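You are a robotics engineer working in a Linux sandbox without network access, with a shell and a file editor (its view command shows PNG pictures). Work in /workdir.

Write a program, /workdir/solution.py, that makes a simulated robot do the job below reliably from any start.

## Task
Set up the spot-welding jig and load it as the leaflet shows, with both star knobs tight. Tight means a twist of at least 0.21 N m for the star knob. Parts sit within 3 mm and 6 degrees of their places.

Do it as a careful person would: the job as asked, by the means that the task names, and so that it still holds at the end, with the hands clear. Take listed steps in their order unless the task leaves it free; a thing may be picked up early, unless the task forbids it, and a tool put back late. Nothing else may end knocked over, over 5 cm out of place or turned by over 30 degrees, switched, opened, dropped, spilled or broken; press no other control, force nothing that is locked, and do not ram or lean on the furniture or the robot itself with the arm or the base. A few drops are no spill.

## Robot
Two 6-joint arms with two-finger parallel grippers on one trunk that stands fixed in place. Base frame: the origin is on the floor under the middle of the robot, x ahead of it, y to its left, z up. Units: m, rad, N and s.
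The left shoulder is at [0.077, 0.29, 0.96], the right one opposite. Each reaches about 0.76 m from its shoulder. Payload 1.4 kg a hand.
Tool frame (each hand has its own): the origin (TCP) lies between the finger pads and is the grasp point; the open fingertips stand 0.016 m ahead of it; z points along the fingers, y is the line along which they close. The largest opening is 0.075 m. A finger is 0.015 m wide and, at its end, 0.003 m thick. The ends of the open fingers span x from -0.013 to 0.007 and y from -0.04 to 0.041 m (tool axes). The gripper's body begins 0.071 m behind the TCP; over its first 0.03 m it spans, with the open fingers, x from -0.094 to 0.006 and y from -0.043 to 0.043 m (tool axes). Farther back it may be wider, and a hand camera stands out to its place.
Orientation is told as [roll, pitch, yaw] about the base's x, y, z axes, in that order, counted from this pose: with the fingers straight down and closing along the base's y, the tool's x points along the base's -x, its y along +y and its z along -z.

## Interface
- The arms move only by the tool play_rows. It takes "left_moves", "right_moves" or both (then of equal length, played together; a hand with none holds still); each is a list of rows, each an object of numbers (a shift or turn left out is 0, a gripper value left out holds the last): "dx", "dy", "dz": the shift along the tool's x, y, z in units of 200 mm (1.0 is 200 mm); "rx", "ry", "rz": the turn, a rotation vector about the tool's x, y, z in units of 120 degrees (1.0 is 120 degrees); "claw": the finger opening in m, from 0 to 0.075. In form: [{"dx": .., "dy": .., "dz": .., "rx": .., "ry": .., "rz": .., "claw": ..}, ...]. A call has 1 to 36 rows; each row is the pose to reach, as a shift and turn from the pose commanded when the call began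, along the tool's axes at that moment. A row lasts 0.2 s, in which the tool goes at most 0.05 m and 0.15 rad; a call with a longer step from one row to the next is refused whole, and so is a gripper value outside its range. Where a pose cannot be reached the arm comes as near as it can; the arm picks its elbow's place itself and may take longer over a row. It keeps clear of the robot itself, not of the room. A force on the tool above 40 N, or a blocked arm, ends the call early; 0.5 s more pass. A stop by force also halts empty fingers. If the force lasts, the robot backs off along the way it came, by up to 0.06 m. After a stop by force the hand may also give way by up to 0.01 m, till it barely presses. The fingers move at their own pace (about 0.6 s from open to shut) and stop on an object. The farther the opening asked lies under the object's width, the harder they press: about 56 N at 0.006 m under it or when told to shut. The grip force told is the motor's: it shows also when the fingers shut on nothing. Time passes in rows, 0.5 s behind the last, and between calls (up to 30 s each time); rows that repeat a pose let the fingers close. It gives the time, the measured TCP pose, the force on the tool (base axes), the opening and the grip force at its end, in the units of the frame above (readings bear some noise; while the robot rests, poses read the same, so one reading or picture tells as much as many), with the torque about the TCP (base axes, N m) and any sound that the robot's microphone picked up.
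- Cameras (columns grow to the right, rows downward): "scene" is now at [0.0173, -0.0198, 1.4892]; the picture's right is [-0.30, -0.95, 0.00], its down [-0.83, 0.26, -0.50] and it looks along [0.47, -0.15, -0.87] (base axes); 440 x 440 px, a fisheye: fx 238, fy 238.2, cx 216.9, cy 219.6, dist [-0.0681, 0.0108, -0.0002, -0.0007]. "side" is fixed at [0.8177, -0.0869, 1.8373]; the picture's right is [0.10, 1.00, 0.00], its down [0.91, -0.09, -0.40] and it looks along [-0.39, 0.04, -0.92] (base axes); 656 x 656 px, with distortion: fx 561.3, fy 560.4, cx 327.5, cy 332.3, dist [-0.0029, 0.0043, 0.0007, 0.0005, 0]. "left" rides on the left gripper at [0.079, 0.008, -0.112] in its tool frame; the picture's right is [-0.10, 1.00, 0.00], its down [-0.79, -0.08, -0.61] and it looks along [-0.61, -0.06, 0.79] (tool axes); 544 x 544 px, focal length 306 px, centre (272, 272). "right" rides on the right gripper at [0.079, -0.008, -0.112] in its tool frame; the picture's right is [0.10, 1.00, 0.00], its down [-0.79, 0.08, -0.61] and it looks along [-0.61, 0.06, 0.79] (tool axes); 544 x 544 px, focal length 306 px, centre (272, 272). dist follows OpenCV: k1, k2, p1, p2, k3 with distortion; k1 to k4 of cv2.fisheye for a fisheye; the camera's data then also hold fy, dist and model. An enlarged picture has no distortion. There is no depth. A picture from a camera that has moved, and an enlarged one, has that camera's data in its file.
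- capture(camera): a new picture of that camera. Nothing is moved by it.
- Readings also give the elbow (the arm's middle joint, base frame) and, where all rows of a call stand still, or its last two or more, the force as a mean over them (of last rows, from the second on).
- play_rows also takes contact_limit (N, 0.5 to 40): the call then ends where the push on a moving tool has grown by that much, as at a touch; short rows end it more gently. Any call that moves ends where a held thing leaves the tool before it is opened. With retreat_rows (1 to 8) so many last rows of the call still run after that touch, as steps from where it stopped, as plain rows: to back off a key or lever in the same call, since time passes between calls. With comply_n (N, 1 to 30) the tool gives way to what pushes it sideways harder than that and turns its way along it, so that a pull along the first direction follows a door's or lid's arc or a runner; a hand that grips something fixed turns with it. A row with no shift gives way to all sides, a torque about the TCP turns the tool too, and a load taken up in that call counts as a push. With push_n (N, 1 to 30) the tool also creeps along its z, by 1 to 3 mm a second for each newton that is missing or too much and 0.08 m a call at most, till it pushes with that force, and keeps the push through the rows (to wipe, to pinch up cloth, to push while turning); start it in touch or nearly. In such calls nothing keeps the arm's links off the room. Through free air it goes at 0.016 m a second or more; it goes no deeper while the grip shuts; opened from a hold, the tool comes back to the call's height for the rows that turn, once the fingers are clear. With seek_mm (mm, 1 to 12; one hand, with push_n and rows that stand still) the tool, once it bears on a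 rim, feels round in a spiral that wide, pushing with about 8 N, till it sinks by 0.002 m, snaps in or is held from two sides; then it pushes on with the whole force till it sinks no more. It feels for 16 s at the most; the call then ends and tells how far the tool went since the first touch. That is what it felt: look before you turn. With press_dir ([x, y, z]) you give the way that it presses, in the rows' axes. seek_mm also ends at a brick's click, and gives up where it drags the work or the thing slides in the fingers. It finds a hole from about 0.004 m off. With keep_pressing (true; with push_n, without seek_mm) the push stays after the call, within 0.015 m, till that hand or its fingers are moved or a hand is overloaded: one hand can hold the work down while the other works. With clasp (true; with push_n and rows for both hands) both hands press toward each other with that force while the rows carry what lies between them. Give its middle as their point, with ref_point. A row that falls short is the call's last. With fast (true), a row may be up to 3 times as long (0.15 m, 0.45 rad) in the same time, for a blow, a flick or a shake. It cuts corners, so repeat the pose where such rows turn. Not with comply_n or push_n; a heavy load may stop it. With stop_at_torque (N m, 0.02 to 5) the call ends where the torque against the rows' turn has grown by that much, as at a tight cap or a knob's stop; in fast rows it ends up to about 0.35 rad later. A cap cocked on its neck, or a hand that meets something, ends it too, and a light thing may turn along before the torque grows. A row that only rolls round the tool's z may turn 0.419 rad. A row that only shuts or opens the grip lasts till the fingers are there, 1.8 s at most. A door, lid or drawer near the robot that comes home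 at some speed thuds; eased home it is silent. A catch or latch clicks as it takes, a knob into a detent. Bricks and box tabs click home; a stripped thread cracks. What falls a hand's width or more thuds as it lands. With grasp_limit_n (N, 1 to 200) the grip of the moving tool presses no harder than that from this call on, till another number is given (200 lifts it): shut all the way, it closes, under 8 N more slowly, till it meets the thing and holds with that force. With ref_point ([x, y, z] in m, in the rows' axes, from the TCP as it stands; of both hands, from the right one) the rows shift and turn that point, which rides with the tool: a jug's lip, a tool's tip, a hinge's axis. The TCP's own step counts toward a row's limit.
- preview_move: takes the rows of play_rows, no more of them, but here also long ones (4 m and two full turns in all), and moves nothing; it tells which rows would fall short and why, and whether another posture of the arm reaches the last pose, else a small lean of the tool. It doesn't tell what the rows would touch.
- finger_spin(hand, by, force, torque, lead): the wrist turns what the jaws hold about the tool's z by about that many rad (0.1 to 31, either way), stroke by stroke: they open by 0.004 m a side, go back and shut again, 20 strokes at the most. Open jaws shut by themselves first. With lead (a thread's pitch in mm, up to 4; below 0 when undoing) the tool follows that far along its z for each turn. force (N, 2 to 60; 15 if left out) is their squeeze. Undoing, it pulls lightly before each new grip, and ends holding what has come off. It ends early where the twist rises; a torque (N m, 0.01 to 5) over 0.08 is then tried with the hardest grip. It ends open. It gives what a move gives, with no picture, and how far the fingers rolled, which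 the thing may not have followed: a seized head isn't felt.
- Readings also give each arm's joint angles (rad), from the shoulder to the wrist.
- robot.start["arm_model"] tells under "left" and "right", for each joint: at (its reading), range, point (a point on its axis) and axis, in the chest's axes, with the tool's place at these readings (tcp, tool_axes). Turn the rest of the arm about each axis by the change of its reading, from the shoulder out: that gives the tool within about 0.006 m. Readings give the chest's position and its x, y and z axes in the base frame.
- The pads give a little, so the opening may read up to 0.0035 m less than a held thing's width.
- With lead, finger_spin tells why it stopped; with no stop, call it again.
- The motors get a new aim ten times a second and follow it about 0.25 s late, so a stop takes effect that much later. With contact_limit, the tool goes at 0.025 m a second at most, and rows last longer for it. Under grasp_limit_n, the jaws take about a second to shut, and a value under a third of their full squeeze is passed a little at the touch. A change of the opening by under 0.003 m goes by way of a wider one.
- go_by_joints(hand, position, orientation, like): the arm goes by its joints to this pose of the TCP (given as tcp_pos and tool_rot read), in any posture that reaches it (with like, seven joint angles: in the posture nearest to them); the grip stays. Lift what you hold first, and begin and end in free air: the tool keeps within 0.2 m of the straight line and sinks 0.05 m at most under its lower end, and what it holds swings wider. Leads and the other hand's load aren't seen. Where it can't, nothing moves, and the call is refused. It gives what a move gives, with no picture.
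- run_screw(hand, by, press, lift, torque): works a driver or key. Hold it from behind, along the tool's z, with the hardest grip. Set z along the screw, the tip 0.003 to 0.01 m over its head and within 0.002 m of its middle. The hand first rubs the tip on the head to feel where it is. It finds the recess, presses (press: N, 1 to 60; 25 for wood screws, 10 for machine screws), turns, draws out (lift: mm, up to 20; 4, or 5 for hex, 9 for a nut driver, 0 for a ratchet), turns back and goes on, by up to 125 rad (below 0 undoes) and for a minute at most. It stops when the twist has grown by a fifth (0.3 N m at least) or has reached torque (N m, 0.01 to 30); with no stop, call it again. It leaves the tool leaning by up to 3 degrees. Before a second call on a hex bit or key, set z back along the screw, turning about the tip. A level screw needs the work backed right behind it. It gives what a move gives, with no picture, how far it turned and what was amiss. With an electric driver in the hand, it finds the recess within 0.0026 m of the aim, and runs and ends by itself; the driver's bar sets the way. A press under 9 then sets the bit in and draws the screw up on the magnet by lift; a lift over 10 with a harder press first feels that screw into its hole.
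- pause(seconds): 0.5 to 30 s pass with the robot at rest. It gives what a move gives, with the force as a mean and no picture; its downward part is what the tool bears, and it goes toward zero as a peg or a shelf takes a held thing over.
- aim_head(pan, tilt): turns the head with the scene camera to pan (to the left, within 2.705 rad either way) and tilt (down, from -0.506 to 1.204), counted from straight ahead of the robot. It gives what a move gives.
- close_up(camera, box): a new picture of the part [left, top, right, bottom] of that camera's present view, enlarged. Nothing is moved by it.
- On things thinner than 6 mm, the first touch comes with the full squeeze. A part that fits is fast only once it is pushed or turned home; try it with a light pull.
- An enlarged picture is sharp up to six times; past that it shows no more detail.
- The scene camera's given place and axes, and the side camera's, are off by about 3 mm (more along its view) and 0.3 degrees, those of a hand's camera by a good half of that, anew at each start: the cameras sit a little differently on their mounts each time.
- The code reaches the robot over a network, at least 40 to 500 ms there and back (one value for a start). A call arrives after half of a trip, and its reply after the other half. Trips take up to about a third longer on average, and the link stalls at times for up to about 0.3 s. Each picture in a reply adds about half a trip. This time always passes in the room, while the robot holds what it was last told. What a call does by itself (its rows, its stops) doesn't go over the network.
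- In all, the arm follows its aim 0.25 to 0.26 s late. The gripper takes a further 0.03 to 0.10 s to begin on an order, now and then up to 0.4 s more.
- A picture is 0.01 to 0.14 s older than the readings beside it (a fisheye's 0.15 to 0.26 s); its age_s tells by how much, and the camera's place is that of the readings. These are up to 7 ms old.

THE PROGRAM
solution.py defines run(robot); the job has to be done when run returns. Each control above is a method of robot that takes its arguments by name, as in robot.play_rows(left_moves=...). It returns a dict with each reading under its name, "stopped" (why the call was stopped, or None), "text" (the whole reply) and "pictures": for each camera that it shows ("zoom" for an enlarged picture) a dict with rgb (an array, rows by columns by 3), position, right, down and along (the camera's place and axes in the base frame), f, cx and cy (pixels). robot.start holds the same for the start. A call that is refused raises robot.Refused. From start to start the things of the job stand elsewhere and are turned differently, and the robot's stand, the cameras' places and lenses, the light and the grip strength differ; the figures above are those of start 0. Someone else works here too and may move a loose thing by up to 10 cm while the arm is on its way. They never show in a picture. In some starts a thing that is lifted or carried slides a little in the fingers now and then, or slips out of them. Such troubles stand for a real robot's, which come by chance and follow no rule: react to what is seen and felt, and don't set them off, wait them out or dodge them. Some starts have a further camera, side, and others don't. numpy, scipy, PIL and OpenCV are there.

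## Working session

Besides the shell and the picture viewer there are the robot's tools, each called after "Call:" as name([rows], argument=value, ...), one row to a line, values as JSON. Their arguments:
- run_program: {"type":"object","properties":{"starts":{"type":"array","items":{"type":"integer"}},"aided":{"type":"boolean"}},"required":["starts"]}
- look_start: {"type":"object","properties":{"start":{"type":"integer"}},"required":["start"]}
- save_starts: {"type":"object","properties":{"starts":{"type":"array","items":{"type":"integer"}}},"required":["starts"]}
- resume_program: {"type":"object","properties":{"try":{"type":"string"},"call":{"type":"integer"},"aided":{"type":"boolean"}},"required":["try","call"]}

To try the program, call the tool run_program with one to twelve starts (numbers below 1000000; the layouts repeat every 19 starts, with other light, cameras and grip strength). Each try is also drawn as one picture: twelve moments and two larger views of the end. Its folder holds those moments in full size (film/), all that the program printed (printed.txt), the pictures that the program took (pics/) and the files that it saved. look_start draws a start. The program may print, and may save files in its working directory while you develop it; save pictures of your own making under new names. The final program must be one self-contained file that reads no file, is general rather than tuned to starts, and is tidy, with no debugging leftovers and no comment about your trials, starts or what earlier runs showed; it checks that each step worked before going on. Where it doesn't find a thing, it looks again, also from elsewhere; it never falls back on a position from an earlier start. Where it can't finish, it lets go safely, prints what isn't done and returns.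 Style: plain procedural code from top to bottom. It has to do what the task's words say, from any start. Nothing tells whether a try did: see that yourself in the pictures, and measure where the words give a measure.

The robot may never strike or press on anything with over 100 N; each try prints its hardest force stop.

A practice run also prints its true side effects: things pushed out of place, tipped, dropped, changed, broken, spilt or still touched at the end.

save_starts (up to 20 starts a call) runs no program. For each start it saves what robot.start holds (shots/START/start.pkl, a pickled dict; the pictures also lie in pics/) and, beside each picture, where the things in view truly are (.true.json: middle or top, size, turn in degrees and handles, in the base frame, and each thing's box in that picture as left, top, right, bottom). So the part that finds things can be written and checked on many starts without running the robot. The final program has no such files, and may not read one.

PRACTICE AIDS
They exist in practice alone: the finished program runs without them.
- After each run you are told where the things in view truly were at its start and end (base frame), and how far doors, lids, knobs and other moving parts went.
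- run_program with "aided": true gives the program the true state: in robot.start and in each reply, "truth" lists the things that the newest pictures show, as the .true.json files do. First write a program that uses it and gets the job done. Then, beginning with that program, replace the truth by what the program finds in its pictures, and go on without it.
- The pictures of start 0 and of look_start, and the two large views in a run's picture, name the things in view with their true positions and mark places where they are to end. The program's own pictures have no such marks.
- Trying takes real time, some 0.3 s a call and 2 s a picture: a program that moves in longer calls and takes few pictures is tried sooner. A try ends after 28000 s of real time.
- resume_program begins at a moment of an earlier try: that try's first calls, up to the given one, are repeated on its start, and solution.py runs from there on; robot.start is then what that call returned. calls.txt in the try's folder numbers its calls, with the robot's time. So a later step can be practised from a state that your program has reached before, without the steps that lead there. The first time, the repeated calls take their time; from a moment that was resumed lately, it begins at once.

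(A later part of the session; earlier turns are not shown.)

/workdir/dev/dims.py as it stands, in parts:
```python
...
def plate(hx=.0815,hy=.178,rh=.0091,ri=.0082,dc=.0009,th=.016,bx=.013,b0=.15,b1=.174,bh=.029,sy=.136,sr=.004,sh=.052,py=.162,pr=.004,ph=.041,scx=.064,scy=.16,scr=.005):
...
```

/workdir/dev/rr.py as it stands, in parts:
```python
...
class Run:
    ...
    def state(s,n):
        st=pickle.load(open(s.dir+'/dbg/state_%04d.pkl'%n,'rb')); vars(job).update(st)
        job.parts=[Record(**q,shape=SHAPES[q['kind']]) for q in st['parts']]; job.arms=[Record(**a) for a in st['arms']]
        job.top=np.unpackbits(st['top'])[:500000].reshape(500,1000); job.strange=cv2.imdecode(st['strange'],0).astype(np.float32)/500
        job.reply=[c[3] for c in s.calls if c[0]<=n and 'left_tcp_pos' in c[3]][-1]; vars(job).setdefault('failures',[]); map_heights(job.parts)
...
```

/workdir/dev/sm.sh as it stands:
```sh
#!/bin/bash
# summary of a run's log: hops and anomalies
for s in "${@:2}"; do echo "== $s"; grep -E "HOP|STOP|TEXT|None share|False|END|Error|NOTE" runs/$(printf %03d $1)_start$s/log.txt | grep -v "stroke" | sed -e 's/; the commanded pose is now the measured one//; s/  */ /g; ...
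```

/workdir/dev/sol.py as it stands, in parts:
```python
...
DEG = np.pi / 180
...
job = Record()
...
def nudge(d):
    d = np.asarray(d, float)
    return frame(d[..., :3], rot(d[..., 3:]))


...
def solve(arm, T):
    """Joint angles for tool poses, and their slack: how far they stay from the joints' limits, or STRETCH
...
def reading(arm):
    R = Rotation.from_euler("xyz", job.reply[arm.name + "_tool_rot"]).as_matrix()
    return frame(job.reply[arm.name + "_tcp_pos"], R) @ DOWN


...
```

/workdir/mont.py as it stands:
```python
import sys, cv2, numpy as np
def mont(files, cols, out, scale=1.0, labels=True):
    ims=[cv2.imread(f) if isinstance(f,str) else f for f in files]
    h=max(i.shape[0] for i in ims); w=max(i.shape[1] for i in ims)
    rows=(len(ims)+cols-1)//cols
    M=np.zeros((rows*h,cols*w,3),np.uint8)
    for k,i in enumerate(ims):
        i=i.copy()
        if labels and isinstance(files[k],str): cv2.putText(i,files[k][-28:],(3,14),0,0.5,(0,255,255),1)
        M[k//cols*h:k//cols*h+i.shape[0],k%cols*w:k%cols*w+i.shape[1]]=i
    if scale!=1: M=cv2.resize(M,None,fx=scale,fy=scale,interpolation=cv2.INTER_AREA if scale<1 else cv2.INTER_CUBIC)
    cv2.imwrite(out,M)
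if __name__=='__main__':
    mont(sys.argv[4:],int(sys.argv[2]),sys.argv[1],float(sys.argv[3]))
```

Call:
run_program(starts=[22,24,25,26,27,29], aided=true)

```text
start 22: the program ran to its end; ended at 1518 s after 652 calls; force stops 0; side effects: none; picture: runs/015_start22/film.png
truly, at the start (base frame, m): locating post middle [0.429, 0.409, 0.768], turned -23.0 degrees; locating post middle [0.292, 0.349, 0.768], turned 57.0 degrees; locating post middle [0.611, 0.288, 0.768], turned -102.0 degrees; locating post middle [0.59, 0.204, 0.768], turned 126.0 degrees; rest post middle [0.335, 0.188, 0.761], turned -155.0 degrees; rest post middle [0.368, 0.363, 0.761], turned 31.0 degrees; backing post middle [0.413, 0.191, 0.761], turned 33.0 degrees; backing post middle [0.405, 0.489, 0.761], turned -121.0 degrees; ribbed panel middle [0.359, -0.375, 0.75], turned 92.0 degrees; steel channel middle [0.472, -0.273, 0.751], turned 178.0 degrees; clamp strap middle [0.319, 0.016, 0.746], turned 98.0 degrees; steel channel middle [0.594, -0.324, 0.751], turned -41.0 degrees; clamp strap middle [0.314, -0.163, 0.746], turned -122.0 degrees; star knob middle [0.545, 0.454, 0.749], turned -154.0 degrees; star knob middle [0.478, 0.408, 0.749], turned 179.0 degrees; blue post holder middle [0.44, 0.275, 0.749], turned -90.0 degrees
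truly, at the end (base frame, m): locating post middle [0.41, -0.05, 0.772], turned -114.0 degrees; locating post middle [0.41, 0.05, 0.772], turned 101.0 degrees; locating post middle [0.51, -0.05, 0.772], turned -146.0 degrees; locating post middle [0.51, 0.05, 0.772], turned 112.0 degrees; rest post middle [0.46, -0.1, 0.765], turned -74.0 degrees; rest post middle [0.46, 0.1, 0.765], turned -163.0 degrees; backing post middle [0.46, -0.05, 0.765], turned -27.0 degrees; backing post middle [0.46, 0.05, 0.765], turned -166.0 degrees; ribbed panel middle [0.46, 0.001, 0.796], turned 90.0 degrees; steel channel middle [0.459, -0.05, 0.798], turned 90.0 degrees; clamp strap middle [0.46, 0.133, 0.794], turned 90.0 degrees; steel channel middle [0.46, 0.051, 0.798], turned -90.0 degrees; clamp strap middle [0.459, -0.133, 0.794], turned -87.0 degrees; star knob middle [0.46, 0.136, 0.808], turned 86.0 degrees; star knob middle [0.46, -0.136, 0.808], turned 133.0 degrees
Not done from this step on: knob

start 24: the program ran to its end; ended at 1893 s after 729 calls; force stops 0; side effects: none; picture: runs/015_start24/film.png
truly, at the start (base frame, m): locating post middle [0.319, 0.23, 0.768], turned 103.0 degrees; locating post middle [0.559, 0.191, 0.768], turned 116.0 degrees; locating post middle [0.563, 0.063, 0.768], turned -156.0 degrees; locating post middle [0.629, 0.439, 0.768], turned 29.0 degrees; rest post middle [0.499, 0.506, 0.761], turned 160.0 degrees; rest post middle [0.349, 0.51, 0.761], turned -150.0 degrees; backing post middle [0.293, 0.375, 0.761], turned -89.0 degrees; backing post middle [0.473, 0.303, 0.753], turned 0.0 degrees; ribbed panel middle [0.387, -0.231, 0.75], turned 104.0 degrees; steel channel middle [0.581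, -0.191, 0.751], turned -71.0 degrees; clamp strap middle [0.631, 0.155, 0.746], turned -77.0 degrees; steel channel middle [0.638, -0.325, 0.751], turned 151.0 degrees; clamp strap middle [0.329, 0.12, 0.746], turned -99.0 degrees; star knob middle [0.279, 0.314, 0.749], turned 12.0 degrees; star knob middle [0.439, 0.503, 0.749], turned 59.0 degrees; blue post holder middle [0.44, 0.375, 0.749], turned -90.0 degrees
truly, at the end (base frame, m): locating post middle [0.41, 0.15, 0.772], turned 178.0 degrees; locating post middle [0.41, 0.05, 0.772], turned 115.0 degrees; locating post middle [0.51, 0.15, 0.772], turned -142.0 degrees; locating post middle [0.51, 0.05, 0.772], turned -17.0 degrees; rest post middle [0.46, 0.0, 0.765], turned 69.0 degrees; rest post middle [0.46, 0.2, 0.765], turned -1.0 degrees; backing post middle [0.46, 0.15, 0.765], turned -60.0 degrees; backing post middle [0.46, 0.05, 0.765], turned -169.0 degrees; ribbed panel middle [0.459, 0.1, 0.796], turned 90.0 degrees; steel channel middle [0.459, 0.05, 0.798], turned -90.0 degrees; clamp strap middle [0.459, -0.033, 0.794], turned -87.0 degrees; steel channel middle [0.459, 0.15, 0.798], turned 90.0 degrees; clamp strap middle [0.46, 0.233, 0.794], turned 91.0 degrees; star knob middle [0.46, 0.236, 0.808], turned 41.0 degrees; star knob middle [0.46, -0.036, 0.808], turned -44.0 degrees

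start 25: the program ran to its end; ended at 579 s after 262 calls; force stops 0; side effects: none; picture: runs/015_start25/film.png
truly, at the start (base frame, m): locating post middle [0.403, 0.242, 0.768], turned 70.0 degrees; locating post middle [0.4, 0.562, 0.768], turned -78.0 degrees; locating post middle [0.366, 0.189, 0.768], turned -55.0 degrees; locating post middle [0.654, 0.576, 0.768], turned -94.0 degrees; rest post middle [0.655, 0.423, 0.761], turned 37.0 degrees; rest post middle [0.657, 0.3, 0.761], turned 17.0 degrees; backing post middle [0.339, 0.307, 0.761], turned 60.0 degrees; backing post middle [0.373, 0.608, 0.761], turned -179.0 degrees; ribbed panel middle [0.396, -0.187, 0.75], turned -89.0 degrees; steel channel middle [0.635, -0.119, 0.751], turned -116.0 degrees; clamp strap middle [0.366, 0.058, 0.746], turned 7.0 degrees; steel channel middle [0.562, -0.241, 0.751], turned 39.0 degrees; clamp strap middle [0.352, 0.125, 0.746], turned -15.0 degrees; star knob middle [0.593, 0.538, 0.749], turned 177.0 degrees; star knob middle [0.339, 0.469, 0.749], turned -126.0 degrees; blue post holder middle [0.49, 0.425, 0.749], turned -90.0 degrees
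truly, at the end (base frame, m): locating post middle [0.46, 0.1, 0.772], turned 9.0 degrees; locating post middle [0.561, 0.2, 0.772], turned -153.0 degrees; locating post middle [0.46, 0.2, 0.772], turned -10.0 degrees; locating post middle [0.56, 0.1, 0.772], turned -139.0 degrees; rest post middle [0.51, 0.25, 0.765], turned 67.0 degrees; rest post middle [0.51, 0.05, 0.765], turned -13.0 degrees; backing post middle [0.51, 0.2, 0.765], turned -44.0 degrees; backing post middle [0.51, 0.1, 0.765], turned -54.0 degrees; ribbed panel middle [0.471, 0.131, 0.808], turned -103.0 degrees; steel channel middle [0.635, -0.119, 0.751], turned -116.0 degrees; clamp strap middle [0.366, 0.058, 0.746], turned 7.0 degrees; steel channel middle [0.562, -0.241, 0.751], turned 39.0 degrees; clamp strap middle [0.352, 0.125, 0.746], turned -15.0 degrees; star knob middle [0.593, 0.538, 0.749], turned 177.0 degrees; star knob middle [0.339, 0.469, 0.749], turned -126.0 degrees
Not done from this step on: panel

start 26: the program ran to its end; ended at 1491 s after 571 calls; force stops 0; side effects: none; picture: runs/015_start26/film.png
truly, at the start (base frame, m): locating post middle [0.372, 0.553, 0.768], turned -34.0 degrees; locating post middle [0.47, 0.656, 0.768], turned 29.0 degrees; locating post middle [0.36, 0.303, 0.768], turned 155.0 degrees; locating post middle [0.535, 0.613, 0.768], turned 110.0 degrees; rest post middle [0.496, 0.552, 0.761], turned -88.0 degrees; rest post middle [0.49, 0.401, 0.752], turned -2.0 degrees; backing post middle [0.298, 0.582, 0.761], turned 62.0 degrees; backing post middle [0.308, 0.279, 0.761], turned 168.0 degrees; ribbed panel middle [0.401, -0.128, 0.75], turned -90.0 degrees; steel channel middle [0.601, 0.119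, 0.751], turned 23.0 degrees; clamp strap middle [0.299, 0.169, 0.746], turned -165.0 degrees; steel channel middle [0.652, -0.115, 0.751], turned -177.0 degrees; clamp strap middle [0.591, -0.001, 0.746], turned 11.0 degrees; star knob middle [0.623, 0.305, 0.749], turned 63.0 degrees; star knob middle [0.277, 0.469, 0.749], turned -89.0 degrees; blue post holder middle [0.44, 0.476, 0.749], turned -90.0 degrees
truly, at the end (base frame, m): locating post middle [0.41, 0.15, 0.772], turned -94.0 degrees; locating post middle [0.51, 0.25, 0.772], turned -16.0 degrees; locating post middle [0.41, 0.25, 0.772], turned 109.0 degrees; locating post middle [0.51, 0.15, 0.772], turned 65.0 degrees; rest post middle [0.46, 0.3, 0.765], turned -133.0 degrees; rest post middle [0.46, 0.1, 0.765], turned 12.0 degrees; backing post middle [0.46, 0.15, 0.765], turned 167.0 degrees; backing post middle [0.46, 0.25, 0.765], turned -132.0 degrees; ribbed panel middle [0.461, 0.199, 0.796], turned -90.0 degrees; steel channel middle [0.46, 0.249, 0.798], turned 90.0 degrees; clamp strap middle [0.46, 0.333, 0.794], turned 90.0 degrees; steel channel middle [0.46, 0.15, 0.798], turned -90.0 degrees; clamp strap middle [0.46, 0.067, 0.794], turned -90.0 degrees; star knob middle [0.46, 0.064, 0.808], turned 26.0 degrees; star knob middle [0.46, 0.336, 0.808], turned -121.0 degrees; blue post holder middle [0.44, 0.476, 0.749], turned -90.0 degrees

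start 27: the program ran to its end; ended at 1430 s after 555 calls; force stops 0; side effects: none; picture: runs/015_start27/film.png
truly, at the start (base frame, m): locating post middle [0.346, 0.306, 0.768], turned -71.0 degrees; locating post middle [0.614, 0.115, 0.768], turned 125.0 degrees; locating post middle [0.566, 0.436, 0.768], turned -54.0 degrees; locating post middle [0.629, 0.316, 0.768], turned 134.0 degrees; rest post middle [0.578, 0.286, 0.761], turned -179.0 degrees; rest post middle [0.679, 0.429, 0.761], turned -114.0 degrees; backing post middle [0.331, 0.198, 0.761], turned -163.0 degrees; backing post middle [0.396, 0.503, 0.761], turned 23.0 degrees; ribbed panel middle [0.346, -0.239, 0.75], turned -81.0 degrees; steel channel middle [0.568, -0.158, 0.751], turned 76.0 degrees; clamp strap middle [0.31, 0.118, 0.746], turned 174.0 degrees; steel channel middle [0.512, -0.295, 0.751], turned 60.0 degrees; clamp strap middle [0.321, 0.032, 0.746], turned 88.0 degrees; star knob middle [0.279, 0.38, 0.749], turned -96.0 degrees; star knob middle [0.315, 0.476, 0.749], turned 71.0 degrees; blue post holder middle [0.44, 0.375, 0.749], turned -90.0 degrees
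truly, at the end (base frame, m): locating post middle [0.41, 0.15, 0.772], turned -56.0 degrees; locating post middle [0.51, 0.05, 0.772], turned 95.0 degrees; locating post middle [0.41, 0.05, 0.772], turned -100.0 degrees; locating post middle [0.51, 0.15, 0.772], turned 134.0 degrees; rest post middle [0.46, 0.2, 0.765], turned 120.0 degrees; rest post middle [0.46, 0.0, 0.765], turned -115.0 degrees; backing post middle [0.46, 0.15, 0.765], turned -13.0 degrees; backing post middle [0.46, 0.05, 0.765], turned 128.0 degrees; ribbed panel middle [0.46, 0.1, 0.796], turned -90.0 degrees; steel channel middle [0.459, 0.15, 0.798], turned 90.0 degrees; clamp strap middle [0.46, 0.233, 0.794], turned 90.0 degrees; steel channel middle [0.46, 0.05, 0.798], turned 90.0 degrees; clamp strap middle [0.459, -0.033, 0.794], turned -87.0 degrees; star knob middle [0.46, -0.036, 0.808], turned -103.0 degrees; star knob middle [0.46, 0.236, 0.808], turned -21.0 degrees
Not done from this step on: knob

start 29: the program ran to its end; ended at 1558 s after 581 calls; force stops 0; side effects: none; picture: runs/015_start29/film.png
truly, at the start (base frame, m): locating post middle [0.295, 0.226, 0.768], turned -17.0 degrees; locating post middle [0.279, 0.354, 0.768], turned 164.0 degrees; locating post middle [0.294, 0.302, 0.768], turned 76.0 degrees; locating post middle [0.596, 0.264, 0.753], turned 82.0 degrees; rest post middle [0.602, 0.552, 0.761], turned 60.0 degrees; rest post middle [0.58, 0.361, 0.761], turned -61.0 degrees; backing post middle [0.594, 0.422, 0.761], turned 107.0 degrees; backing post middle [0.421, 0.59, 0.761], turned -13.0 degrees; ribbed panel middle [0.347, -0.158, 0.75], turned -80.0 degrees; steel channel middle [0.528, -0.049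, 0.751], turned 135.0 degrees; clamp strap middle [0.284, 0.444, 0.746], turned 104.0 degrees; steel channel middle [0.597, -0.196, 0.751], turned 43.0 degrees; clamp strap middle [0.322, 0.09, 0.746], turned -97.0 degrees; star knob middle [0.487, 0.659, 0.749], turned 162.0 degrees; star knob middle [0.357, 0.601, 0.749], turned 59.0 degrees; blue post holder middle [0.44, 0.475, 0.749], turned -90.0 degrees
truly, at the end (base frame, m): locating post middle [0.41, 0.25, 0.772], turned -92.0 degrees; locating post middle [0.51, 0.25, 0.772], turned 60.0 degrees; locating post middle [0.41, 0.15, 0.772], turned 137.0 degrees; locating post middle [0.51, 0.15, 0.772], turned 162.0 degrees; rest post middle [0.46, 0.1, 0.765], turned -15.0 degrees; rest post middle [0.46, 0.3, 0.765], turned -120.0 degrees; backing post middle [0.46, 0.15, 0.765], turned 78.0 degrees; backing post middle [0.46, 0.25, 0.765], turned -43.0 degrees; ribbed panel middle [0.46, 0.199, 0.796], turned 90.0 degrees; steel channel middle [0.461, 0.25, 0.798], turned 90.0 degrees; clamp strap middle [0.459, 0.067, 0.794], turned -87.0 degrees; steel channel middle [0.46, 0.149, 0.798], turned 90.0 degrees; clamp strap middle [0.46, 0.333, 0.794], turned 90.0 degrees; star knob middle [0.46, 0.064, 0.808], turned 91.0 degrees; star knob middle [0.46, 0.336, 0.808], turned 115.0 degrees; blue post holder middle [0.44, 0.475, 0.749], turned -90.0 degrees
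```

```bash
cd /workdir; bash dev/sm.sh 15 22 25 27 | grep -v "NOTE go_by"
```

```text
== 22
 23 57 HOP gold L [0.29 0.35 0.79] yaw15 p0 -> L [0.41 0.05 0.79] yaw60 p0 final True cost 1.9 w 25
 47 106 HOP gold L [0.43 0.41 0.79] yaw-60 p0 -> L [ 0.41 -0.05 0.79] yaw60 p0 final True cost 2.3 w 25
 70 161 HOP gold L [0.59 0.2 0.78] yaw-15 p27 -> L [0.51 0.05 0.79] yaw-30 p27 final True cost 3.3 w 25
 95 218 HOP gold L [0.61 0.29 0.78] yaw0 p27 -> L [ 0.51 -0.05 0.79] yaw-45 p27 final True cost 3.9 w 25
 120 278 HOP copper L [0.41 0.49 0.79] yaw-60 p10 -> L [0.46 0.05 0.79] yaw-105 p10 final True cost 0.9 w 25
 142 328 HOP copper L [0.41 0.19 0.79] yaw15 p20 -> L [ 0.46 -0.05 0.79] yaw-45 p20 final True cost 2.9 w 25
 167 384 HOP black L [0.34 0.19 0.79] yaw-45 p0 -> L [0.46 0.1 0.79] yaw-120 p0 final True cost 0.4 w 25
 170 395 look black None share 0.53 n 78 slack 0.75
 172 398 look black None share 0.40 n 65 slack 0.79
 174 400 look black None share 0.28 n 108 slack 0.79
 176 403 look black None share 0.43 n 68 slack 0.78
 177 406 RESULT False
 183 414 HOP black L [0.37 0.36 0.79] yaw75 p0 -> L [0.46 0.1 0.79] yaw-120 p0 final True cost 1.9 w 25
 207 472 HOP black L [0.33 0.09 0.77] yaw-94 p-34 -> L [ 0.45 -0.1 0.79] yaw-15 p56 final True cost 7.6 w 25
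 246 578 HOP panel R [ 0.35 -0.38 0.77] yaw2 p20 -> R [ 0.46 -0. 0.82] yaw0 p20 final True cost 2.8 w 26
 270 631 HOP channel R [ 0.47 -0.28 0.77] yaw88 p10 s-13 -> R [ 0.46 -0.05 0.82] yaw0 p10 final True cost 2.2 w 35
 295 697 HOP channel R [ 0.59 -0.32 0.78] yaw49 p27 s-20 -> R [0.46 0.05 0.82] yaw0 p27 final True cost 3.8 w 35
 311 740 RESULT False
 317 749 HOP channel R [ 0.45 -0.4 0.77] yaw30 p20 -> R [0.41 0.05 0.82] yaw0 p20 final True cost 4.2 w 35
 339 804 HOP strap R [ 0.32 -0.15 0.77] yaw58 p0 s-5 -> R [ 0.46 -0.12 0.81] yaw90 p0 final True cost 1.4 w 26
 363 862 HOP strap L [0.32 0.03 0.77] yaw-85 p0 -> L [0.46 0.14 0.81] yaw-90 p0 final True cost 2.1 w 26
 385 913 HOP knob L [0.55 0.45 0.77] yaw117 p0 -> L [0.46 0.14 0.84] yaw-75 p0 final True cost 1.4 w 31
 447 1133 STOP in row 13 (L hand): the torque grew by the amount asked
 452 1140 STOP in row 3 (L hand): the torque grew by the amount asked
 463 1156 HOP knob L [0.47 0.41 0.77] yaw-31 p44 -> L [ 0.45 -0.13 0.84] yaw-45 p44 final True cost 5.6 w 31
 624 1487 STOP in row 3 (L hand): the torque grew by the amount asked
 629 1493 STOP in row 3 (L hand): the torque grew by the amount asked
 633 1498 look knob None share 0.51 n 122 slack 0.35
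 633 1498 RESULT False
 652 1512 END
== 25
 24 58 HOP gold L [0.36 0.2 0.78] yaw-60 p27 -> L [0.46 0.21 0.78] yaw-15 p27 final True cost 1.5 w 25
 47 102 HOP gold L [0.4 0.25 0.78] yaw-60 p0 -> L [0.46 0.1 0.78] yaw-120 p0 final True cost 0.4 w 25
 60 140 NOTE play_rows ['the L tool went since the first touch: [0.0019, -0.0013, -0.0137]', 'stopped in row 2 (L hand): it sank and bears again, or i
 60 140 STOP in row 2 (L hand): it sank and bears again, or is held from two sides
 71 158 HOP gold L [0.4 0.57 0.78] yaw-45 p0 -> L [0.56 0.2 0.78] yaw-120 p0 final True cost 2.5 w 25
 94 210 HOP gold L [0.65 0.58 0.78] yaw30 p47 -> L [0.56 0.11 0.78] yaw-15 p47 final True cost 6.1 w 25
 110 254 NOTE play_rows ['the L tool went since the first touch: [-0.0001, 0.0, -0.0116]', 'stopped in row 2 (L hand): it sank and bears again, or is 
 110 254 STOP in row 2 (L hand): it sank and bears again, or is held from two sides
 121 271 HOP copper L [0.34 0.31 0.78] yaw0 p0 -> L [0.51 0.2 0.78] yaw-105 p0 final True cost 2.0 w 25
 142 318 HOP copper L [0.37 0.61 0.78] yaw-45 p0 -> L [0.51 0.1 0.78] yaw75 p0 final True cost 2.4 w 25
 156 373 NOTE play_rows ['the L tool went since the first touch: [0.0006, 0.0004, 0.0001]']
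 167 390 HOP black L [0.65 0.43 0.78] yaw15 p34 -> L [0.51 0.25 0.78] yaw60 p34 final True cost 4.5 w 25
 191 442 HOP black L [0.65 0.31 0.78] yaw-15 p34 -> L [0.51 0.06 0.78] yaw-60 p34 final True cost 5.3 w 25
 217 501 HOP panel L [ 0.37 -0.18 0.76] yaw1 p40 -> L [0.48 0.15 0.81] yaw0 p40 final True cost 5.7 w 26
 244 563 RESULT False
 262 573 END
== 27
 22 54 HOP gold L [0.35 0.31 0.78] yaw45 p0 -> L [0.41 0.15 0.78] yaw-105 p0 final True cost 1.8 w 25
 45 99 HOP gold L [0.57 0.44 0.78] yaw15 p20 -> L [0.41 0.06 0.78] yaw-30 p20 final True cost 2.9 w 25
 68 152 HOP gold L [0.63 0.32 0.78] yaw-15 p34 -> L [0.51 0.16 0.78] yaw-15 p34 final True cost 4.0 w 25
 94 211 HOP gold L [0.61 0.12 0.78] yaw0 p34 -> L [0.51 0.06 0.78] yaw-30 p34 final True cost 4.2 w 25
 118 267 HOP copper L [0.34 0.2 0.78] yaw-75 p0 -> L [0.46 0.15 0.78] yaw75 p0 final True cost 1.9 w 25
 142 324 HOP copper L [0.4 0.51 0.78] yaw120 p0 -> L [0.46 0.06 0.78] yaw-135 p0 final True cost 2.1 w 25
 165 382 HOP black L [0.58 0.29 0.78] yaw0 p20 -> L [0.46 0.2 0.78] yaw45 p20 final True cost 2.8 w 25
 182 427 NOTE play_rows ['the L tool went since the first touch: [0.0023, -0.0007, -0.0139]', 'stopped in row 2 (L hand): it sank and bears again, or 
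 182 427 STOP in row 2 (L hand): it sank and bears again, or is held from two sides
 193 443 HOP black L [0.68 0.44 0.78] yaw-15 p50 -> L [0.46 0.01 0.78] yaw-15 p50 final True cost 6.3 w 25
 209 494 NOTE play_rows ['the L tool went since the first touch: [-0.0012, 0.0006, -0.0058]', 'stopped in row 2 (L hand): it sank and bears again, or 
 209 494 STOP in row 2 (L hand): it sank and bears again, or is held from two sides
 209 494 home False [ 0.4 0.3 4.7 -0.8 -3. 1.6] F [-0.1, -0.1, 0.6]
 237 564 HOP panel R [ 0.34 -0.23 0.76] yaw9 p34 -> R [0.46 0.1 0.81] yaw0 p34 final True cost 4.8 w 26
 263 623 HOP channel R [ 0.49 -0.28 0.76] yaw-30 p20 -> R [0.44 0.06 0.81] yaw0 p20 final True cost 3.5 w 35
 288 692 HOP channel R [ 0.54 -0.16 0.77] yaw-13 p40 -> R [0.43 0.14 0.81] yaw0 p40 final True cost 6.6 w 1
 314 766 HOP strap L [0.3 0.12 0.76] yaw-6 p0 -> L [0.46 0.25 0.81] yaw-90 p0 final True cost 1.9 w 26
 337 825 HOP strap R [0.33 0.05 0.76] yaw88 p-10 -> R [ 0.46 -0.04 0.81] yaw-90 p-10 final True cost 5.3 w 26
 365 894 HOP knob L [0.32 0.48 0.76] yaw100 p0 -> L [0.46 0.24 0.83] yaw45 p0 final True cost 2.0 w 31
 426 1118 STOP in row 12 (L hand): the torque grew by the amount asked
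 431 1126 STOP in row 3 (L hand): the torque grew by the amount asked
 441 1140 HOP knob L [0.28 0.39 0.77] yaw-66 p20 -> L [ 0.46 -0.03 0.83] yaw-45 p20 final True cost 3.4 w 31
 527 1398 STOP in row 18 (L hand): the torque grew by the amount asked
 532 1405 STOP in row 3 (L hand): the torque grew by the amount asked
 536 1410 look knob None share 0.57 n 154 slack 0.16
 536 1410 RESULT False
 555 1423 END
```

View /workdir/runs/015_start25/film.png

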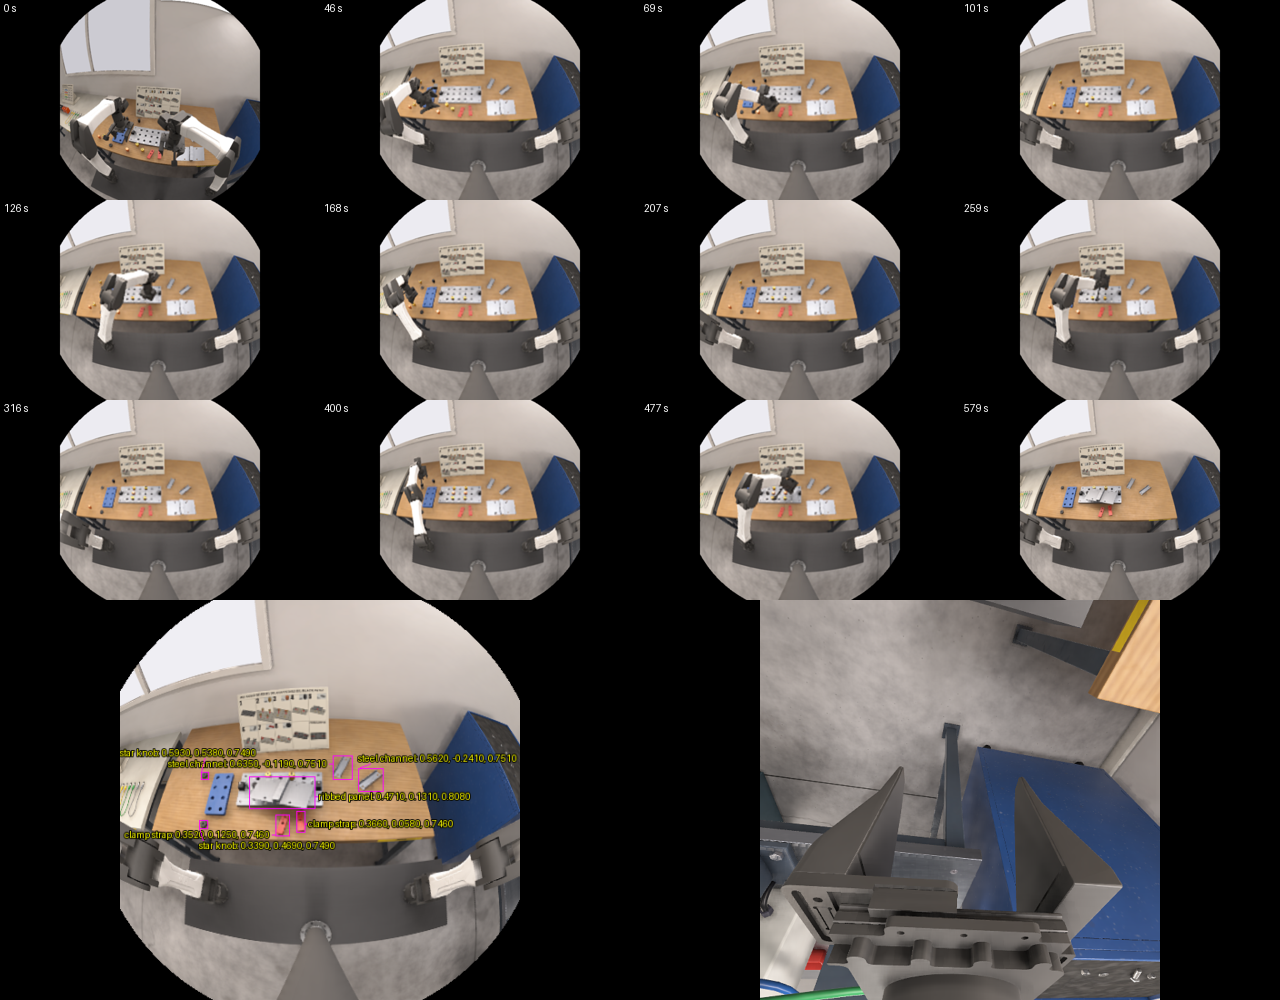

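```bash
cd /workdir; awk '$1>=217 && $1<=250' runs/015_start25/log.txt | cut -c1-150; echo; awk '$1>=295 && $1<=317' runs/015_start22/log.txt | cut -c1-150; bash dev/sm.sh 15 24 26 29 | grep -v -E "NOTE go_by|final True|sank and"
```

```text
 217   501 survey lack [] 
 217   501 HOP panel left [ 0.37 -0.18  0.76] yaw1 p40 s0 -> left [0.48 0.15 0.81] yaw0 p40 s0 final True cost 5.7 w 26 real 556
 220   517  look panel [ 0.7 -0.9  2.2 -0.2 -0.1  0. ] share 0.98 n 322 slack 0.09
 222   523  settle [-0.1 -0.8  1.1 -0.2  0.2  0. ] sag [-0. -0.  4. -3.  2. -1.]
 223   525  fingers 0 -> 25.9 59.8
 225   527  inhand [ 1.8  0.5  0.7 -0.3 -0.2 -0.1] share 0.95 n 250
 228   537  settle [-36.5 -11.9  -9.2  -0.2   8.   -7.5] sag [ 23.  24. -11. -40.  40.  40.]
 229   537  inhand [ 2.6 -1.   0.1  1.4  4.7  2.1] share 0.98 n 271
 229   537  jig left [ 2.4  4.6 -1.1  0.2 -0.3  0.8] share 0.91 n 502
 231   542  settle [-35.2 -13.8 -10.5  -0.1   9.   -9.1] sag [ 40.  40. -10. -40.  40.  40.]
 232   542  inhand [ 2.6 -1.8 -0.4  3.1  4.   1.5] share 0.98 n 272
 232   542  jig left [ 2.7  5.8 -1.8  0.3 -0.2  1. ] share 0.92 n 538
 234   547  settle [-34.  -14.4 -11.   -0.    9.5 -10.1] sag [ 40.  40.  -9. -40.  40.  40.]
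 235   547  inhand [ 2.2 -1.7 -1.5  3.1  3.2  1.1] share 0.96 n 278
 235   547  jig left [ 2.4  5.9 -2.1  0.3 -0.5  1.1] share 0.89 n 659
 237   552  settle [-33.6 -14.3 -10.6   1.8   9.7 -10.4] sag [ 40.  40. -10. -40.  40.  40.]
 238   552  inhand [ 1.9 -1.6 -1.   3.   3.1 -1.1] share 0.94 n 272
 238   552  jig left [ 2.5  6.4 -2.2  0.2 -0.6  1.2] share 0.90 n 748
 240   557  settle [-33.2 -14.7 -10.6   2.5  10.   -9.8] sag [ 40.  40. -12. -40.  40.  40.]
 241   557  inhand [ 9.1 -0.1  2.1  2.8  9.1  0.5] share 0.75 n 235
 241   557  jig left [ 2.6  6.9 -2.3  0.1 -0.5  1.2] share 0.71 n 1216
 243   561  fingers 39 -> 39.4 0.0
 244   563 RESULT False
 250   573 survey lack ['panel'] 

 295   697 survey lack [] 
 295   697 HOP channel right [ 0.59 -0.32  0.78] yaw49 p27 s-20 -> right [0.46 0.05 0.82] yaw0 p27 s0 final True cost 3.8 w 35 real 773
 298   715  look channel [ 0.7 -0.3  0.8 -0.  -0.2  0. ] share 0.94 n 199 slack 0.53
 300   721  fingers 0 -> 36.1 58.6
 302   723  inhand [  5.4   5.2   8.  -13.7  -0.    6.6] share 0.92 n 173
 305   731  settle [-3.   0.6 -2.7  0.   0.6 -0.3] sag [-1. -4. -7. -2.  2.  2.]
 306   731  inhand [-0.1 -0.   0.2  0.2 -0.  -0.1] share 0.93 n 173
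 307   734   settle [-1.8  0.3 -1.2  0.2  0.4 -0.2] sag [-0. -4. -7. -4.  1.  3.]
 308   735  home True [-0.4 -0.1  0.4  0.   0.2 -0.2] F [-1.0, -0.5, 3.2]
 310   738  fingers 48 -> 48.1 0.1
 311   740 RESULT False
 317   749 survey lack [] 
 317   749 HOP channel right [ 0.45 -0.4   0.77] yaw30 p20 s0 -> right [0.41 0.05 0.82] yaw0 p20 s0 final True cost 4.2 w 35 real 834
== 24
 36 105 NOTE play_rows ['the L tool went since the first touch: [0.0012, 0.0, -0.0003]']
 36 105 home False [ 0.6 3. 11.8 -5.1 0.7 -0.1] F [-3.4, 0.1, 7.3]
 151 364 HOP copper L [0.48 0.3 0.75] yaw91 p0 -> L [0.31 0.22 0.75] yaw60 p0 final False cost 10.0 w 25
 177 432 look copper None share 0.20 n 120 slack 0.73
 179 435 look copper None share 0.32 n 96 slack 0.72
 181 438 look copper None share 0.27 n 93 slack 0.72
 183 441 look copper None share 0.32 n 99 slack 0.73
 184 444 RESULT False
 197 479 RESULT False
 210 510 RESULT False
 216 520 HOP copper L [0.28 0.13 0.75] yaw-105 p0 -> L [0.29 0.38 0.75] yaw-60 p0 final False cost 10.1 w 25
 243 588 RESULT False
 254 614 RESULT False
 259 620 HOP copper L [0.29 0.37 0.75] yaw121 p0 -> L [0.29 0.16 0.75] yaw-90 p0 final False cost 10.1 w 25
 287 694 RESULT False
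 300 727 RESULT False
 306 737 HOP copper L [0.29 0.16 0.75] yaw-90 p0 -> L [0.31 0.22 0.75] yaw-90 p0 final False cost 10.1 w 25
 519 1288 RESULT False
 612 1590 STOP in row 11 (L hand): the torque grew by the amount asked
 617 1598 STOP in row 3 (L hand): the torque grew by the amount asked
 713 1865 STOP in row 17 (L hand): the torque grew by the amount asked
 718 1873 STOP in row 3 (L hand): the torque grew by the amount asked
 729 1892 END
== 26
 184 409 HOP black L [0.49 0.41 0.76] yaw-92 p0 -> L [0.31 0.26 0.76] yaw-60 p0 final False cost 10.3 w 25
 197 441 HOP black L [0.49 0.41 0.76] yaw88 p20 -> L [ 0.28 -0.15 0.76] yaw-60 p20 final False cost 10.3 w 25
 307 718 HOP channel R [ 0.64 -0.11 0.77] yaw-87 p-10 s20 -> R [0.31 0. 0.76] yaw120 p-10 final False cost 9.1 w 35
 387 930 RESULT False
 478 1223 STOP in row 11 (L hand): the torque grew by the amount asked
 483 1231 STOP in row 3 (L hand): the torque grew by the amount asked
 555 1465 STOP in row 20 (L hand): the torque grew by the amount asked
 560 1474 STOP in row 3 (L hand): the torque grew by the amount asked
 571 1490 END
== 29
 89 202 HOP gold L [0.6 0.27 0.76] yaw-10 p20 -> L [0.31 0.27 0.76] yaw-90 p20 final False cost 11.1 w 25
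 292 708 jig R None share 0.49 n 1119
 294 714 jig R None share 0.58 n 664
 296 722 jig R None share 0.70 n 348
 298 730 jig R None share 0.59 n 902
 302 747 jig R None share 0.60 n 462
 306 758 jig R None share 0.55 n 599
 308 763 jig R None share 0.55 n 480
 317 802 jig R None share 0.53 n 771
 319 806 jig R None share 0.59 n 799
 326 827 jig R None share 0.61 n 806
 328 832 jig R None share 0.55 n 674
 349 881 RESULT False
 489 1289 STOP in row 11 (L hand): the torque grew by the amount asked
 494 1297 STOP in row 3 (L hand): the torque grew by the amount asked
 565 1532 STOP in row 19 (L hand): the torque grew by the amount asked
 570 1540 STOP in row 3 (L hand): the torque grew by the amount asked
 581 1557 END
```

```bash
cd /workdir; ls runs/015_start25/dbg | awk -F_ '$1>=220 && $1<=250'; python3 mont.py v/a.png 2 0.6 runs/015_start25/dbg/0225_*hand.jpg runs/015_start25/dbg/0229_*jig.jpg; awk '$1>=151 && $1<=335' runs/015_start24/log.txt | grep -v -E "survey|settle|None" | cut -c1-150
```

```text
0220_055_look.jpg
0225_056_hand.jpg
0229_057_hand.jpg
0229_058_jig.jpg
0232_059_hand.jpg
0232_060_jig.jpg
0235_061_hand.jpg
0235_062_jig.jpg
0238_063_hand.jpg
0238_064_jig.jpg
0241_065_hand.jpg
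0241_066_jig.jpg
0250_067_survey.jpg
 151   364 HOP copper left [0.48 0.3  0.75] yaw91 p0 s0 -> left [0.31 0.22 0.75] yaw60 p0 s0 final False cost 10.0 w 25 real 390
 154   377  look copper [ 1.6  0.7  0.4 -0.1 -0.  -1.5] share 0.77 n 118 slack 0.52
 158   388  fingers 0 -> 24.1 56.7
 160   390  inhand [-0.   0.4  2.1 -0.2  1.1  0.1] share 0.77 n 109
 164   399  inhand [ 0.4  0.1 -0.1 -0.   0.7 -0. ] share 0.76 n 109
 166   404  home True [-0.7  0.  -0.2 -0.1  0.1  0.3] F [-0.4, 0.4, 5.7]
 168   406  fingers 38 -> 38.3 0.0
 169   409 RESULT staged
 174   417 HOP copper left [0.31 0.22 0.75] yaw-119 p-43 s0 -> left [0.46 0.04 0.77] yaw0 p47 s0 final True cost 6.1 w 25 real 445
 184   444 RESULT False
 190   456 HOP copper left [0.28 0.13 0.75] yaw75 p-43 s0 -> left [0.46 0.04 0.77] yaw0 p47 s0 final True cost 6.1 w 25 real 485
 193   469  look copper [-1.   0.3  0.2 -0.   0.   0.6] share 0.84 n 130 slack 0.60
 196   476  fingers 38 -> 37.8 0.0
 197   479 RESULT False
 203   488 HOP copper left [0.28 0.13 0.75] yaw75 p-43 s0 -> left [0.46 0.04 0.77] yaw0 p47 s0 final True cost 9.1 w 25 real 517
 206   501  look copper [-1.   0.2  0.2 -0.1  0.   0.6] share 0.84 n 130 slack 0.60
 209   508  fingers 38 -> 37.8 0.1
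 210   510 RESULT False
 216   520 HOP copper left [0.28 0.13 0.75] yaw-105 p0 s0 -> left [0.29 0.38 0.75] yaw-60 p0 s0 final False cost 10.1 w 25 real 549
 219   534  look copper [-0.8  0.1 -1.2  0.1 -0.  -0.5] share 0.96 n 132 slack 0.79
 221   540  fingers 0 -> 24.1 56.8
 223   542  inhand [-0.1  0.4 -0.1 -0.   0.5 -0.2] share 0.92 n 106
 226   549  inhand [ 0.2 -0.1 -0.2  0.   0.2  0.1] share 0.97 n 107
 228   554  home True [-0.5 -0.3 -0.5 -0.   0.3  0.1] F [-1.4, -1.5, 4.5]
 230   556  fingers 38 -> 38.0 0.1
 231   559 RESULT staged
 237   568 HOP copper left [0.28 0.38 0.75] yaw119 p-43 s0 -> left [0.46 0.04 0.77] yaw0 p47 s0 final True cost 6.1 w 25 real 600
 239   579  look copper [ 1.7  0.8 -0.1  0.   0.   0.6] share 0.84 n 130 slack 0.71
 242   585  fingers 38 -> 38.0 0.0
 243   588 RESULT False
 248   594 HOP copper left [0.28 0.38 0.75] yaw120 p-43 s0 -> left [0.46 0.04 0.77] yaw0 p47 s0 final True cost 9.1 w 25 real 626
 250   605  look copper [ 1.8  1.1 -0.8 -0.  -0.   0.1] share 0.90 n 130 slack 0.71
 253   611  fingers 38 -> 38.0 0.1
 254   614 RESULT False
 259   620 HOP copper left [0.29 0.37 0.75] yaw121 p0 s0 -> left [0.29 0.16 0.75] yaw-90 p0 s0 final False cost 10.1 w 25 real 650
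 261   630  look copper [ 1.4  0.6 -0.3  0.2  0.1 -0.5] share 0.95 n 110 slack 0.45
 263   636  fingers 0 -> 23.9 56.9
 265   639  inhand [-2.2  0.3  0.4 -0.  -1.2 -0. ] share 0.98 n 81
 269   652  inhand [-0.8 -0.  -0.1  0.   1.1  0. ] share 0.96 n 80
 271   656  home True [-0.5  0.2 -1.   0.1  0.2  0.3] F [-1.3, 0.6, 3.7]
 273   659  fingers 38 -> 38.1 0.1
 274   661 RESULT staged
 280   672 HOP copper left [0.29 0.16 0.75] yaw-89 p-40 s0 -> left [0.46 0.04 0.77] yaw0 p50 s0 final True cost 6.2 w 25 real 708
 283   685  look copper [-0.2  1.6 -0.6 -0.1 -0.  -0.2] share 0.91 n 132 slack 0.37
 286   692  fingers 38 -> 38.0 0.4
 287   694 RESULT False
 293   704 HOP copper left [0.29 0.16 0.75] yaw-89 p-40 s0 -> left [0.46 0.04 0.77] yaw0 p50 s0 final True cost 9.2 w 25 real 742
 296   718  look copper [ 0.   1.8 -0.5 -0.  -0.  -0.3] share 0.91 n 132 slack 0.37
 299   725  fingers 38 -> 38.1 0.4
 300   727 RESULT False
 306   737 HOP copper left [0.29 0.16 0.75] yaw-90 p0 s0 -> left [0.31 0.22 0.75] yaw-90 p0 s0 final False cost 10.1 w 25 real 774
 309   751  look copper [-0.7  0.5 -0.6 -0.2 -0.   0.8] share 0.94 n 109 slack 0.76
 311   757  fingers 0 -> 23.7 57.2
 313   760  inhand [-1.2  0.6  0.2 -0.   0.7  0.4] share 0.98 n 82
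 316   765  inhand [-0.2  0.   0.2  0.   0.2  0.1] share 0.95 n 82
 318   769  home True [-1.1  0.3 -1.6 -0.   0.   0. ] F [0.4, -0.1, 3.3]
 320   772  fingers 38 -> 37.8 0.1
 321   774 RESULT staged
 327   785 HOP copper left [0.31 0.22 0.75] yaw-90 p-34 s0 -> left [0.46 0.04 0.77] yaw0 p56 s0 final True cost 6.3 w 25 real 826
 330   798  look copper [-0.7  1.6  0.1 -0.1  0.  -0. ] share 0.89 n 114 slack 0.64
 334   808  fingers 0 -> 23.8 56.6
```

View /workdir/v/a.png

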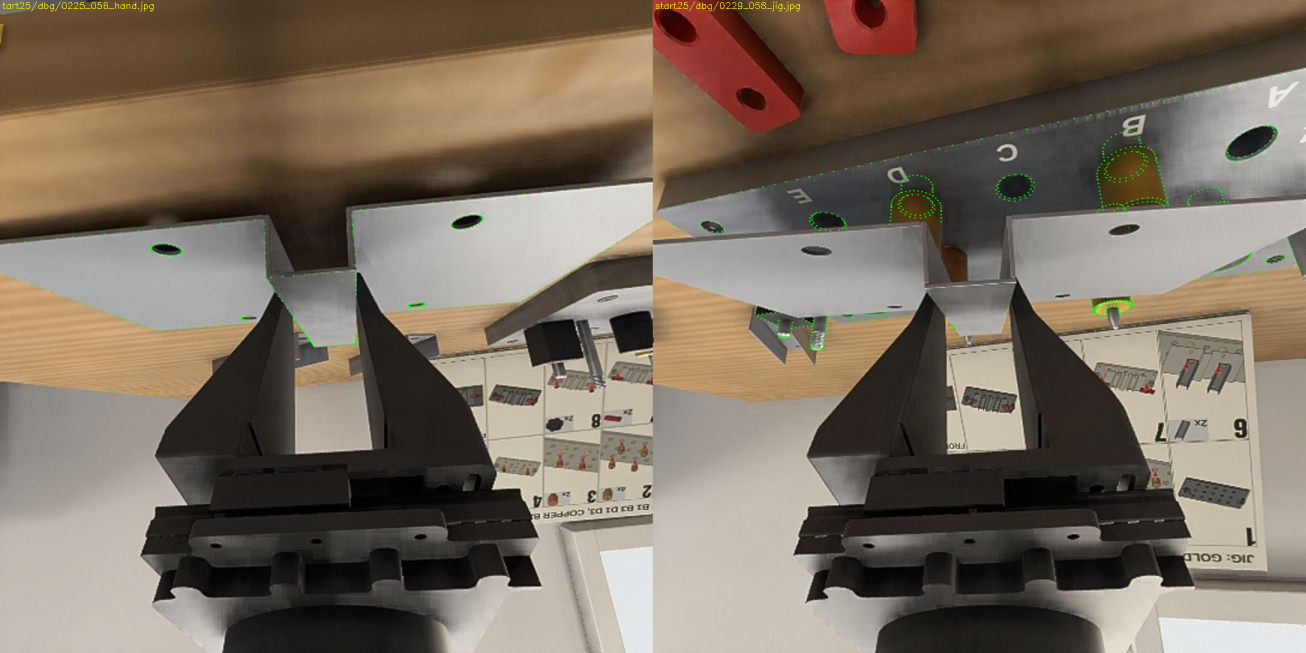

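```bash
cd /workdir; cat > dev/t16.py <<'EOF'
from rr import *
R=Run(15,25); R.state(217)
for n in range(224,232):
    c=R.by[n]; r=c[3]
    if 'left_tcp_pos' in r:
        print(n,c[1],len(c[2].get('left_moves',[])),r['left_tcp_pos'],r['left_tool_rot'],r['left_force'],[(t['centre'],t['yaw']) for t in r.get('truth',[]) if 'panel' in t['name']])
    else: print(n,c[1],[(t['centre'],t['yaw']) for t in r.get('truth',[]) if 'panel' in t['name']])
arm=job.arms[0]
job.reply=R.by[224][3]; T0=reading(arm)
for row in R.by[226][2]['left_moves']:
    T=T0@nudge(np.array([row[k] for k in ('dx','dy','dz','rx','ry','rz')])*np.r_[[.2]*3,[120*DEG]*3]); print(T[:3,3].round(3), round(solve(arm,T)[1],2),end=' | ')
print(job.plate[:3,3])
EOF
OMP_NUM_THREADS=1 python3 dev/t16.py
```

```text
224 play_rows 9 [0.3544, -0.1913, 0.7799] [-0.044, -0.691, 0.089] [0.7, -0.4, -4.4] [([0.39, -0.176, 0.757], -88.0)]
225 capture [([0.39, -0.176, 0.757], -88.0)]
226 play_rows 22 [0.4432, 0.1299, 0.8392] [-0.078, -0.602, -0.059] [-6.0, 1.2, 5.4] [([0.467, 0.127, 0.813], -101.0)]
227 play_rows 7 [0.4418, 0.1305, 0.8331] [-0.075, -0.601, -0.061] [-8.5, 2.0, 10.9] [([0.466, 0.128, 0.81], -101.0)]
228 play_rows 9 [0.4428, 0.1312, 0.8324] [-0.066, -0.602, -0.059] [-12.2, 2.7, 10.3] [([0.467, 0.128, 0.81], -101.0)]
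229 capture [([0.467, 0.128, 0.81], -101.0)]
230 play_rows 8 [0.4458, 0.1339, 0.831] [-0.063, -0.674, -0.031] [-13.3, 1.1, 18.2] [([0.469, 0.129, 0.808], -102.0)]
231 play_rows 8 [0.4463, 0.1345, 0.8303] [-0.07, -0.672, -0.025] [-16.9, 0.9, 18.6] [([0.47, 0.129, 0.808], -102.0)]
[ 0.35 -0.18  0.79] 0.08 | [ 0.35 -0.18  0.79] 0.08 | [ 0.37 -0.17  0.81] 0.09 | [ 0.39 -0.15  0.82] 0.11 | [ 0.4  -0.14  0.83] 0.14 | [ 0.42 -0.12  0.84] 0.17 | [ 0.43 -0.1   0.84] 0.21 | [ 0.44 -0.08  0.85] 0.26 | [ 0.45 -0.06  0.84] 0.33 | [ 0.46 -0.04  0.84] 0.39 | [ 0.47 -0.01  0.84] 0.44 | [0.47 0.01 0.85] 0.5 | [0.48 0.03 0.85] 0.57 | [0.48 0.06 0.85] 0.65 | [0.48 0.08 0.84] 0.73 | [0.48 0.1  0.84] 0.81 | [0.48 0.13 0.84] 0.89 | [0.47 0.15 0.85] 0.97 | [0.47 0.15 0.85] 0.97 | [0.47 0.15 0.83] 0.99 | [0.47 0.15 0.83] 0.99 | [0.47 0.15 0.83] 0.99 | [0.51 0.16 0.76]
```

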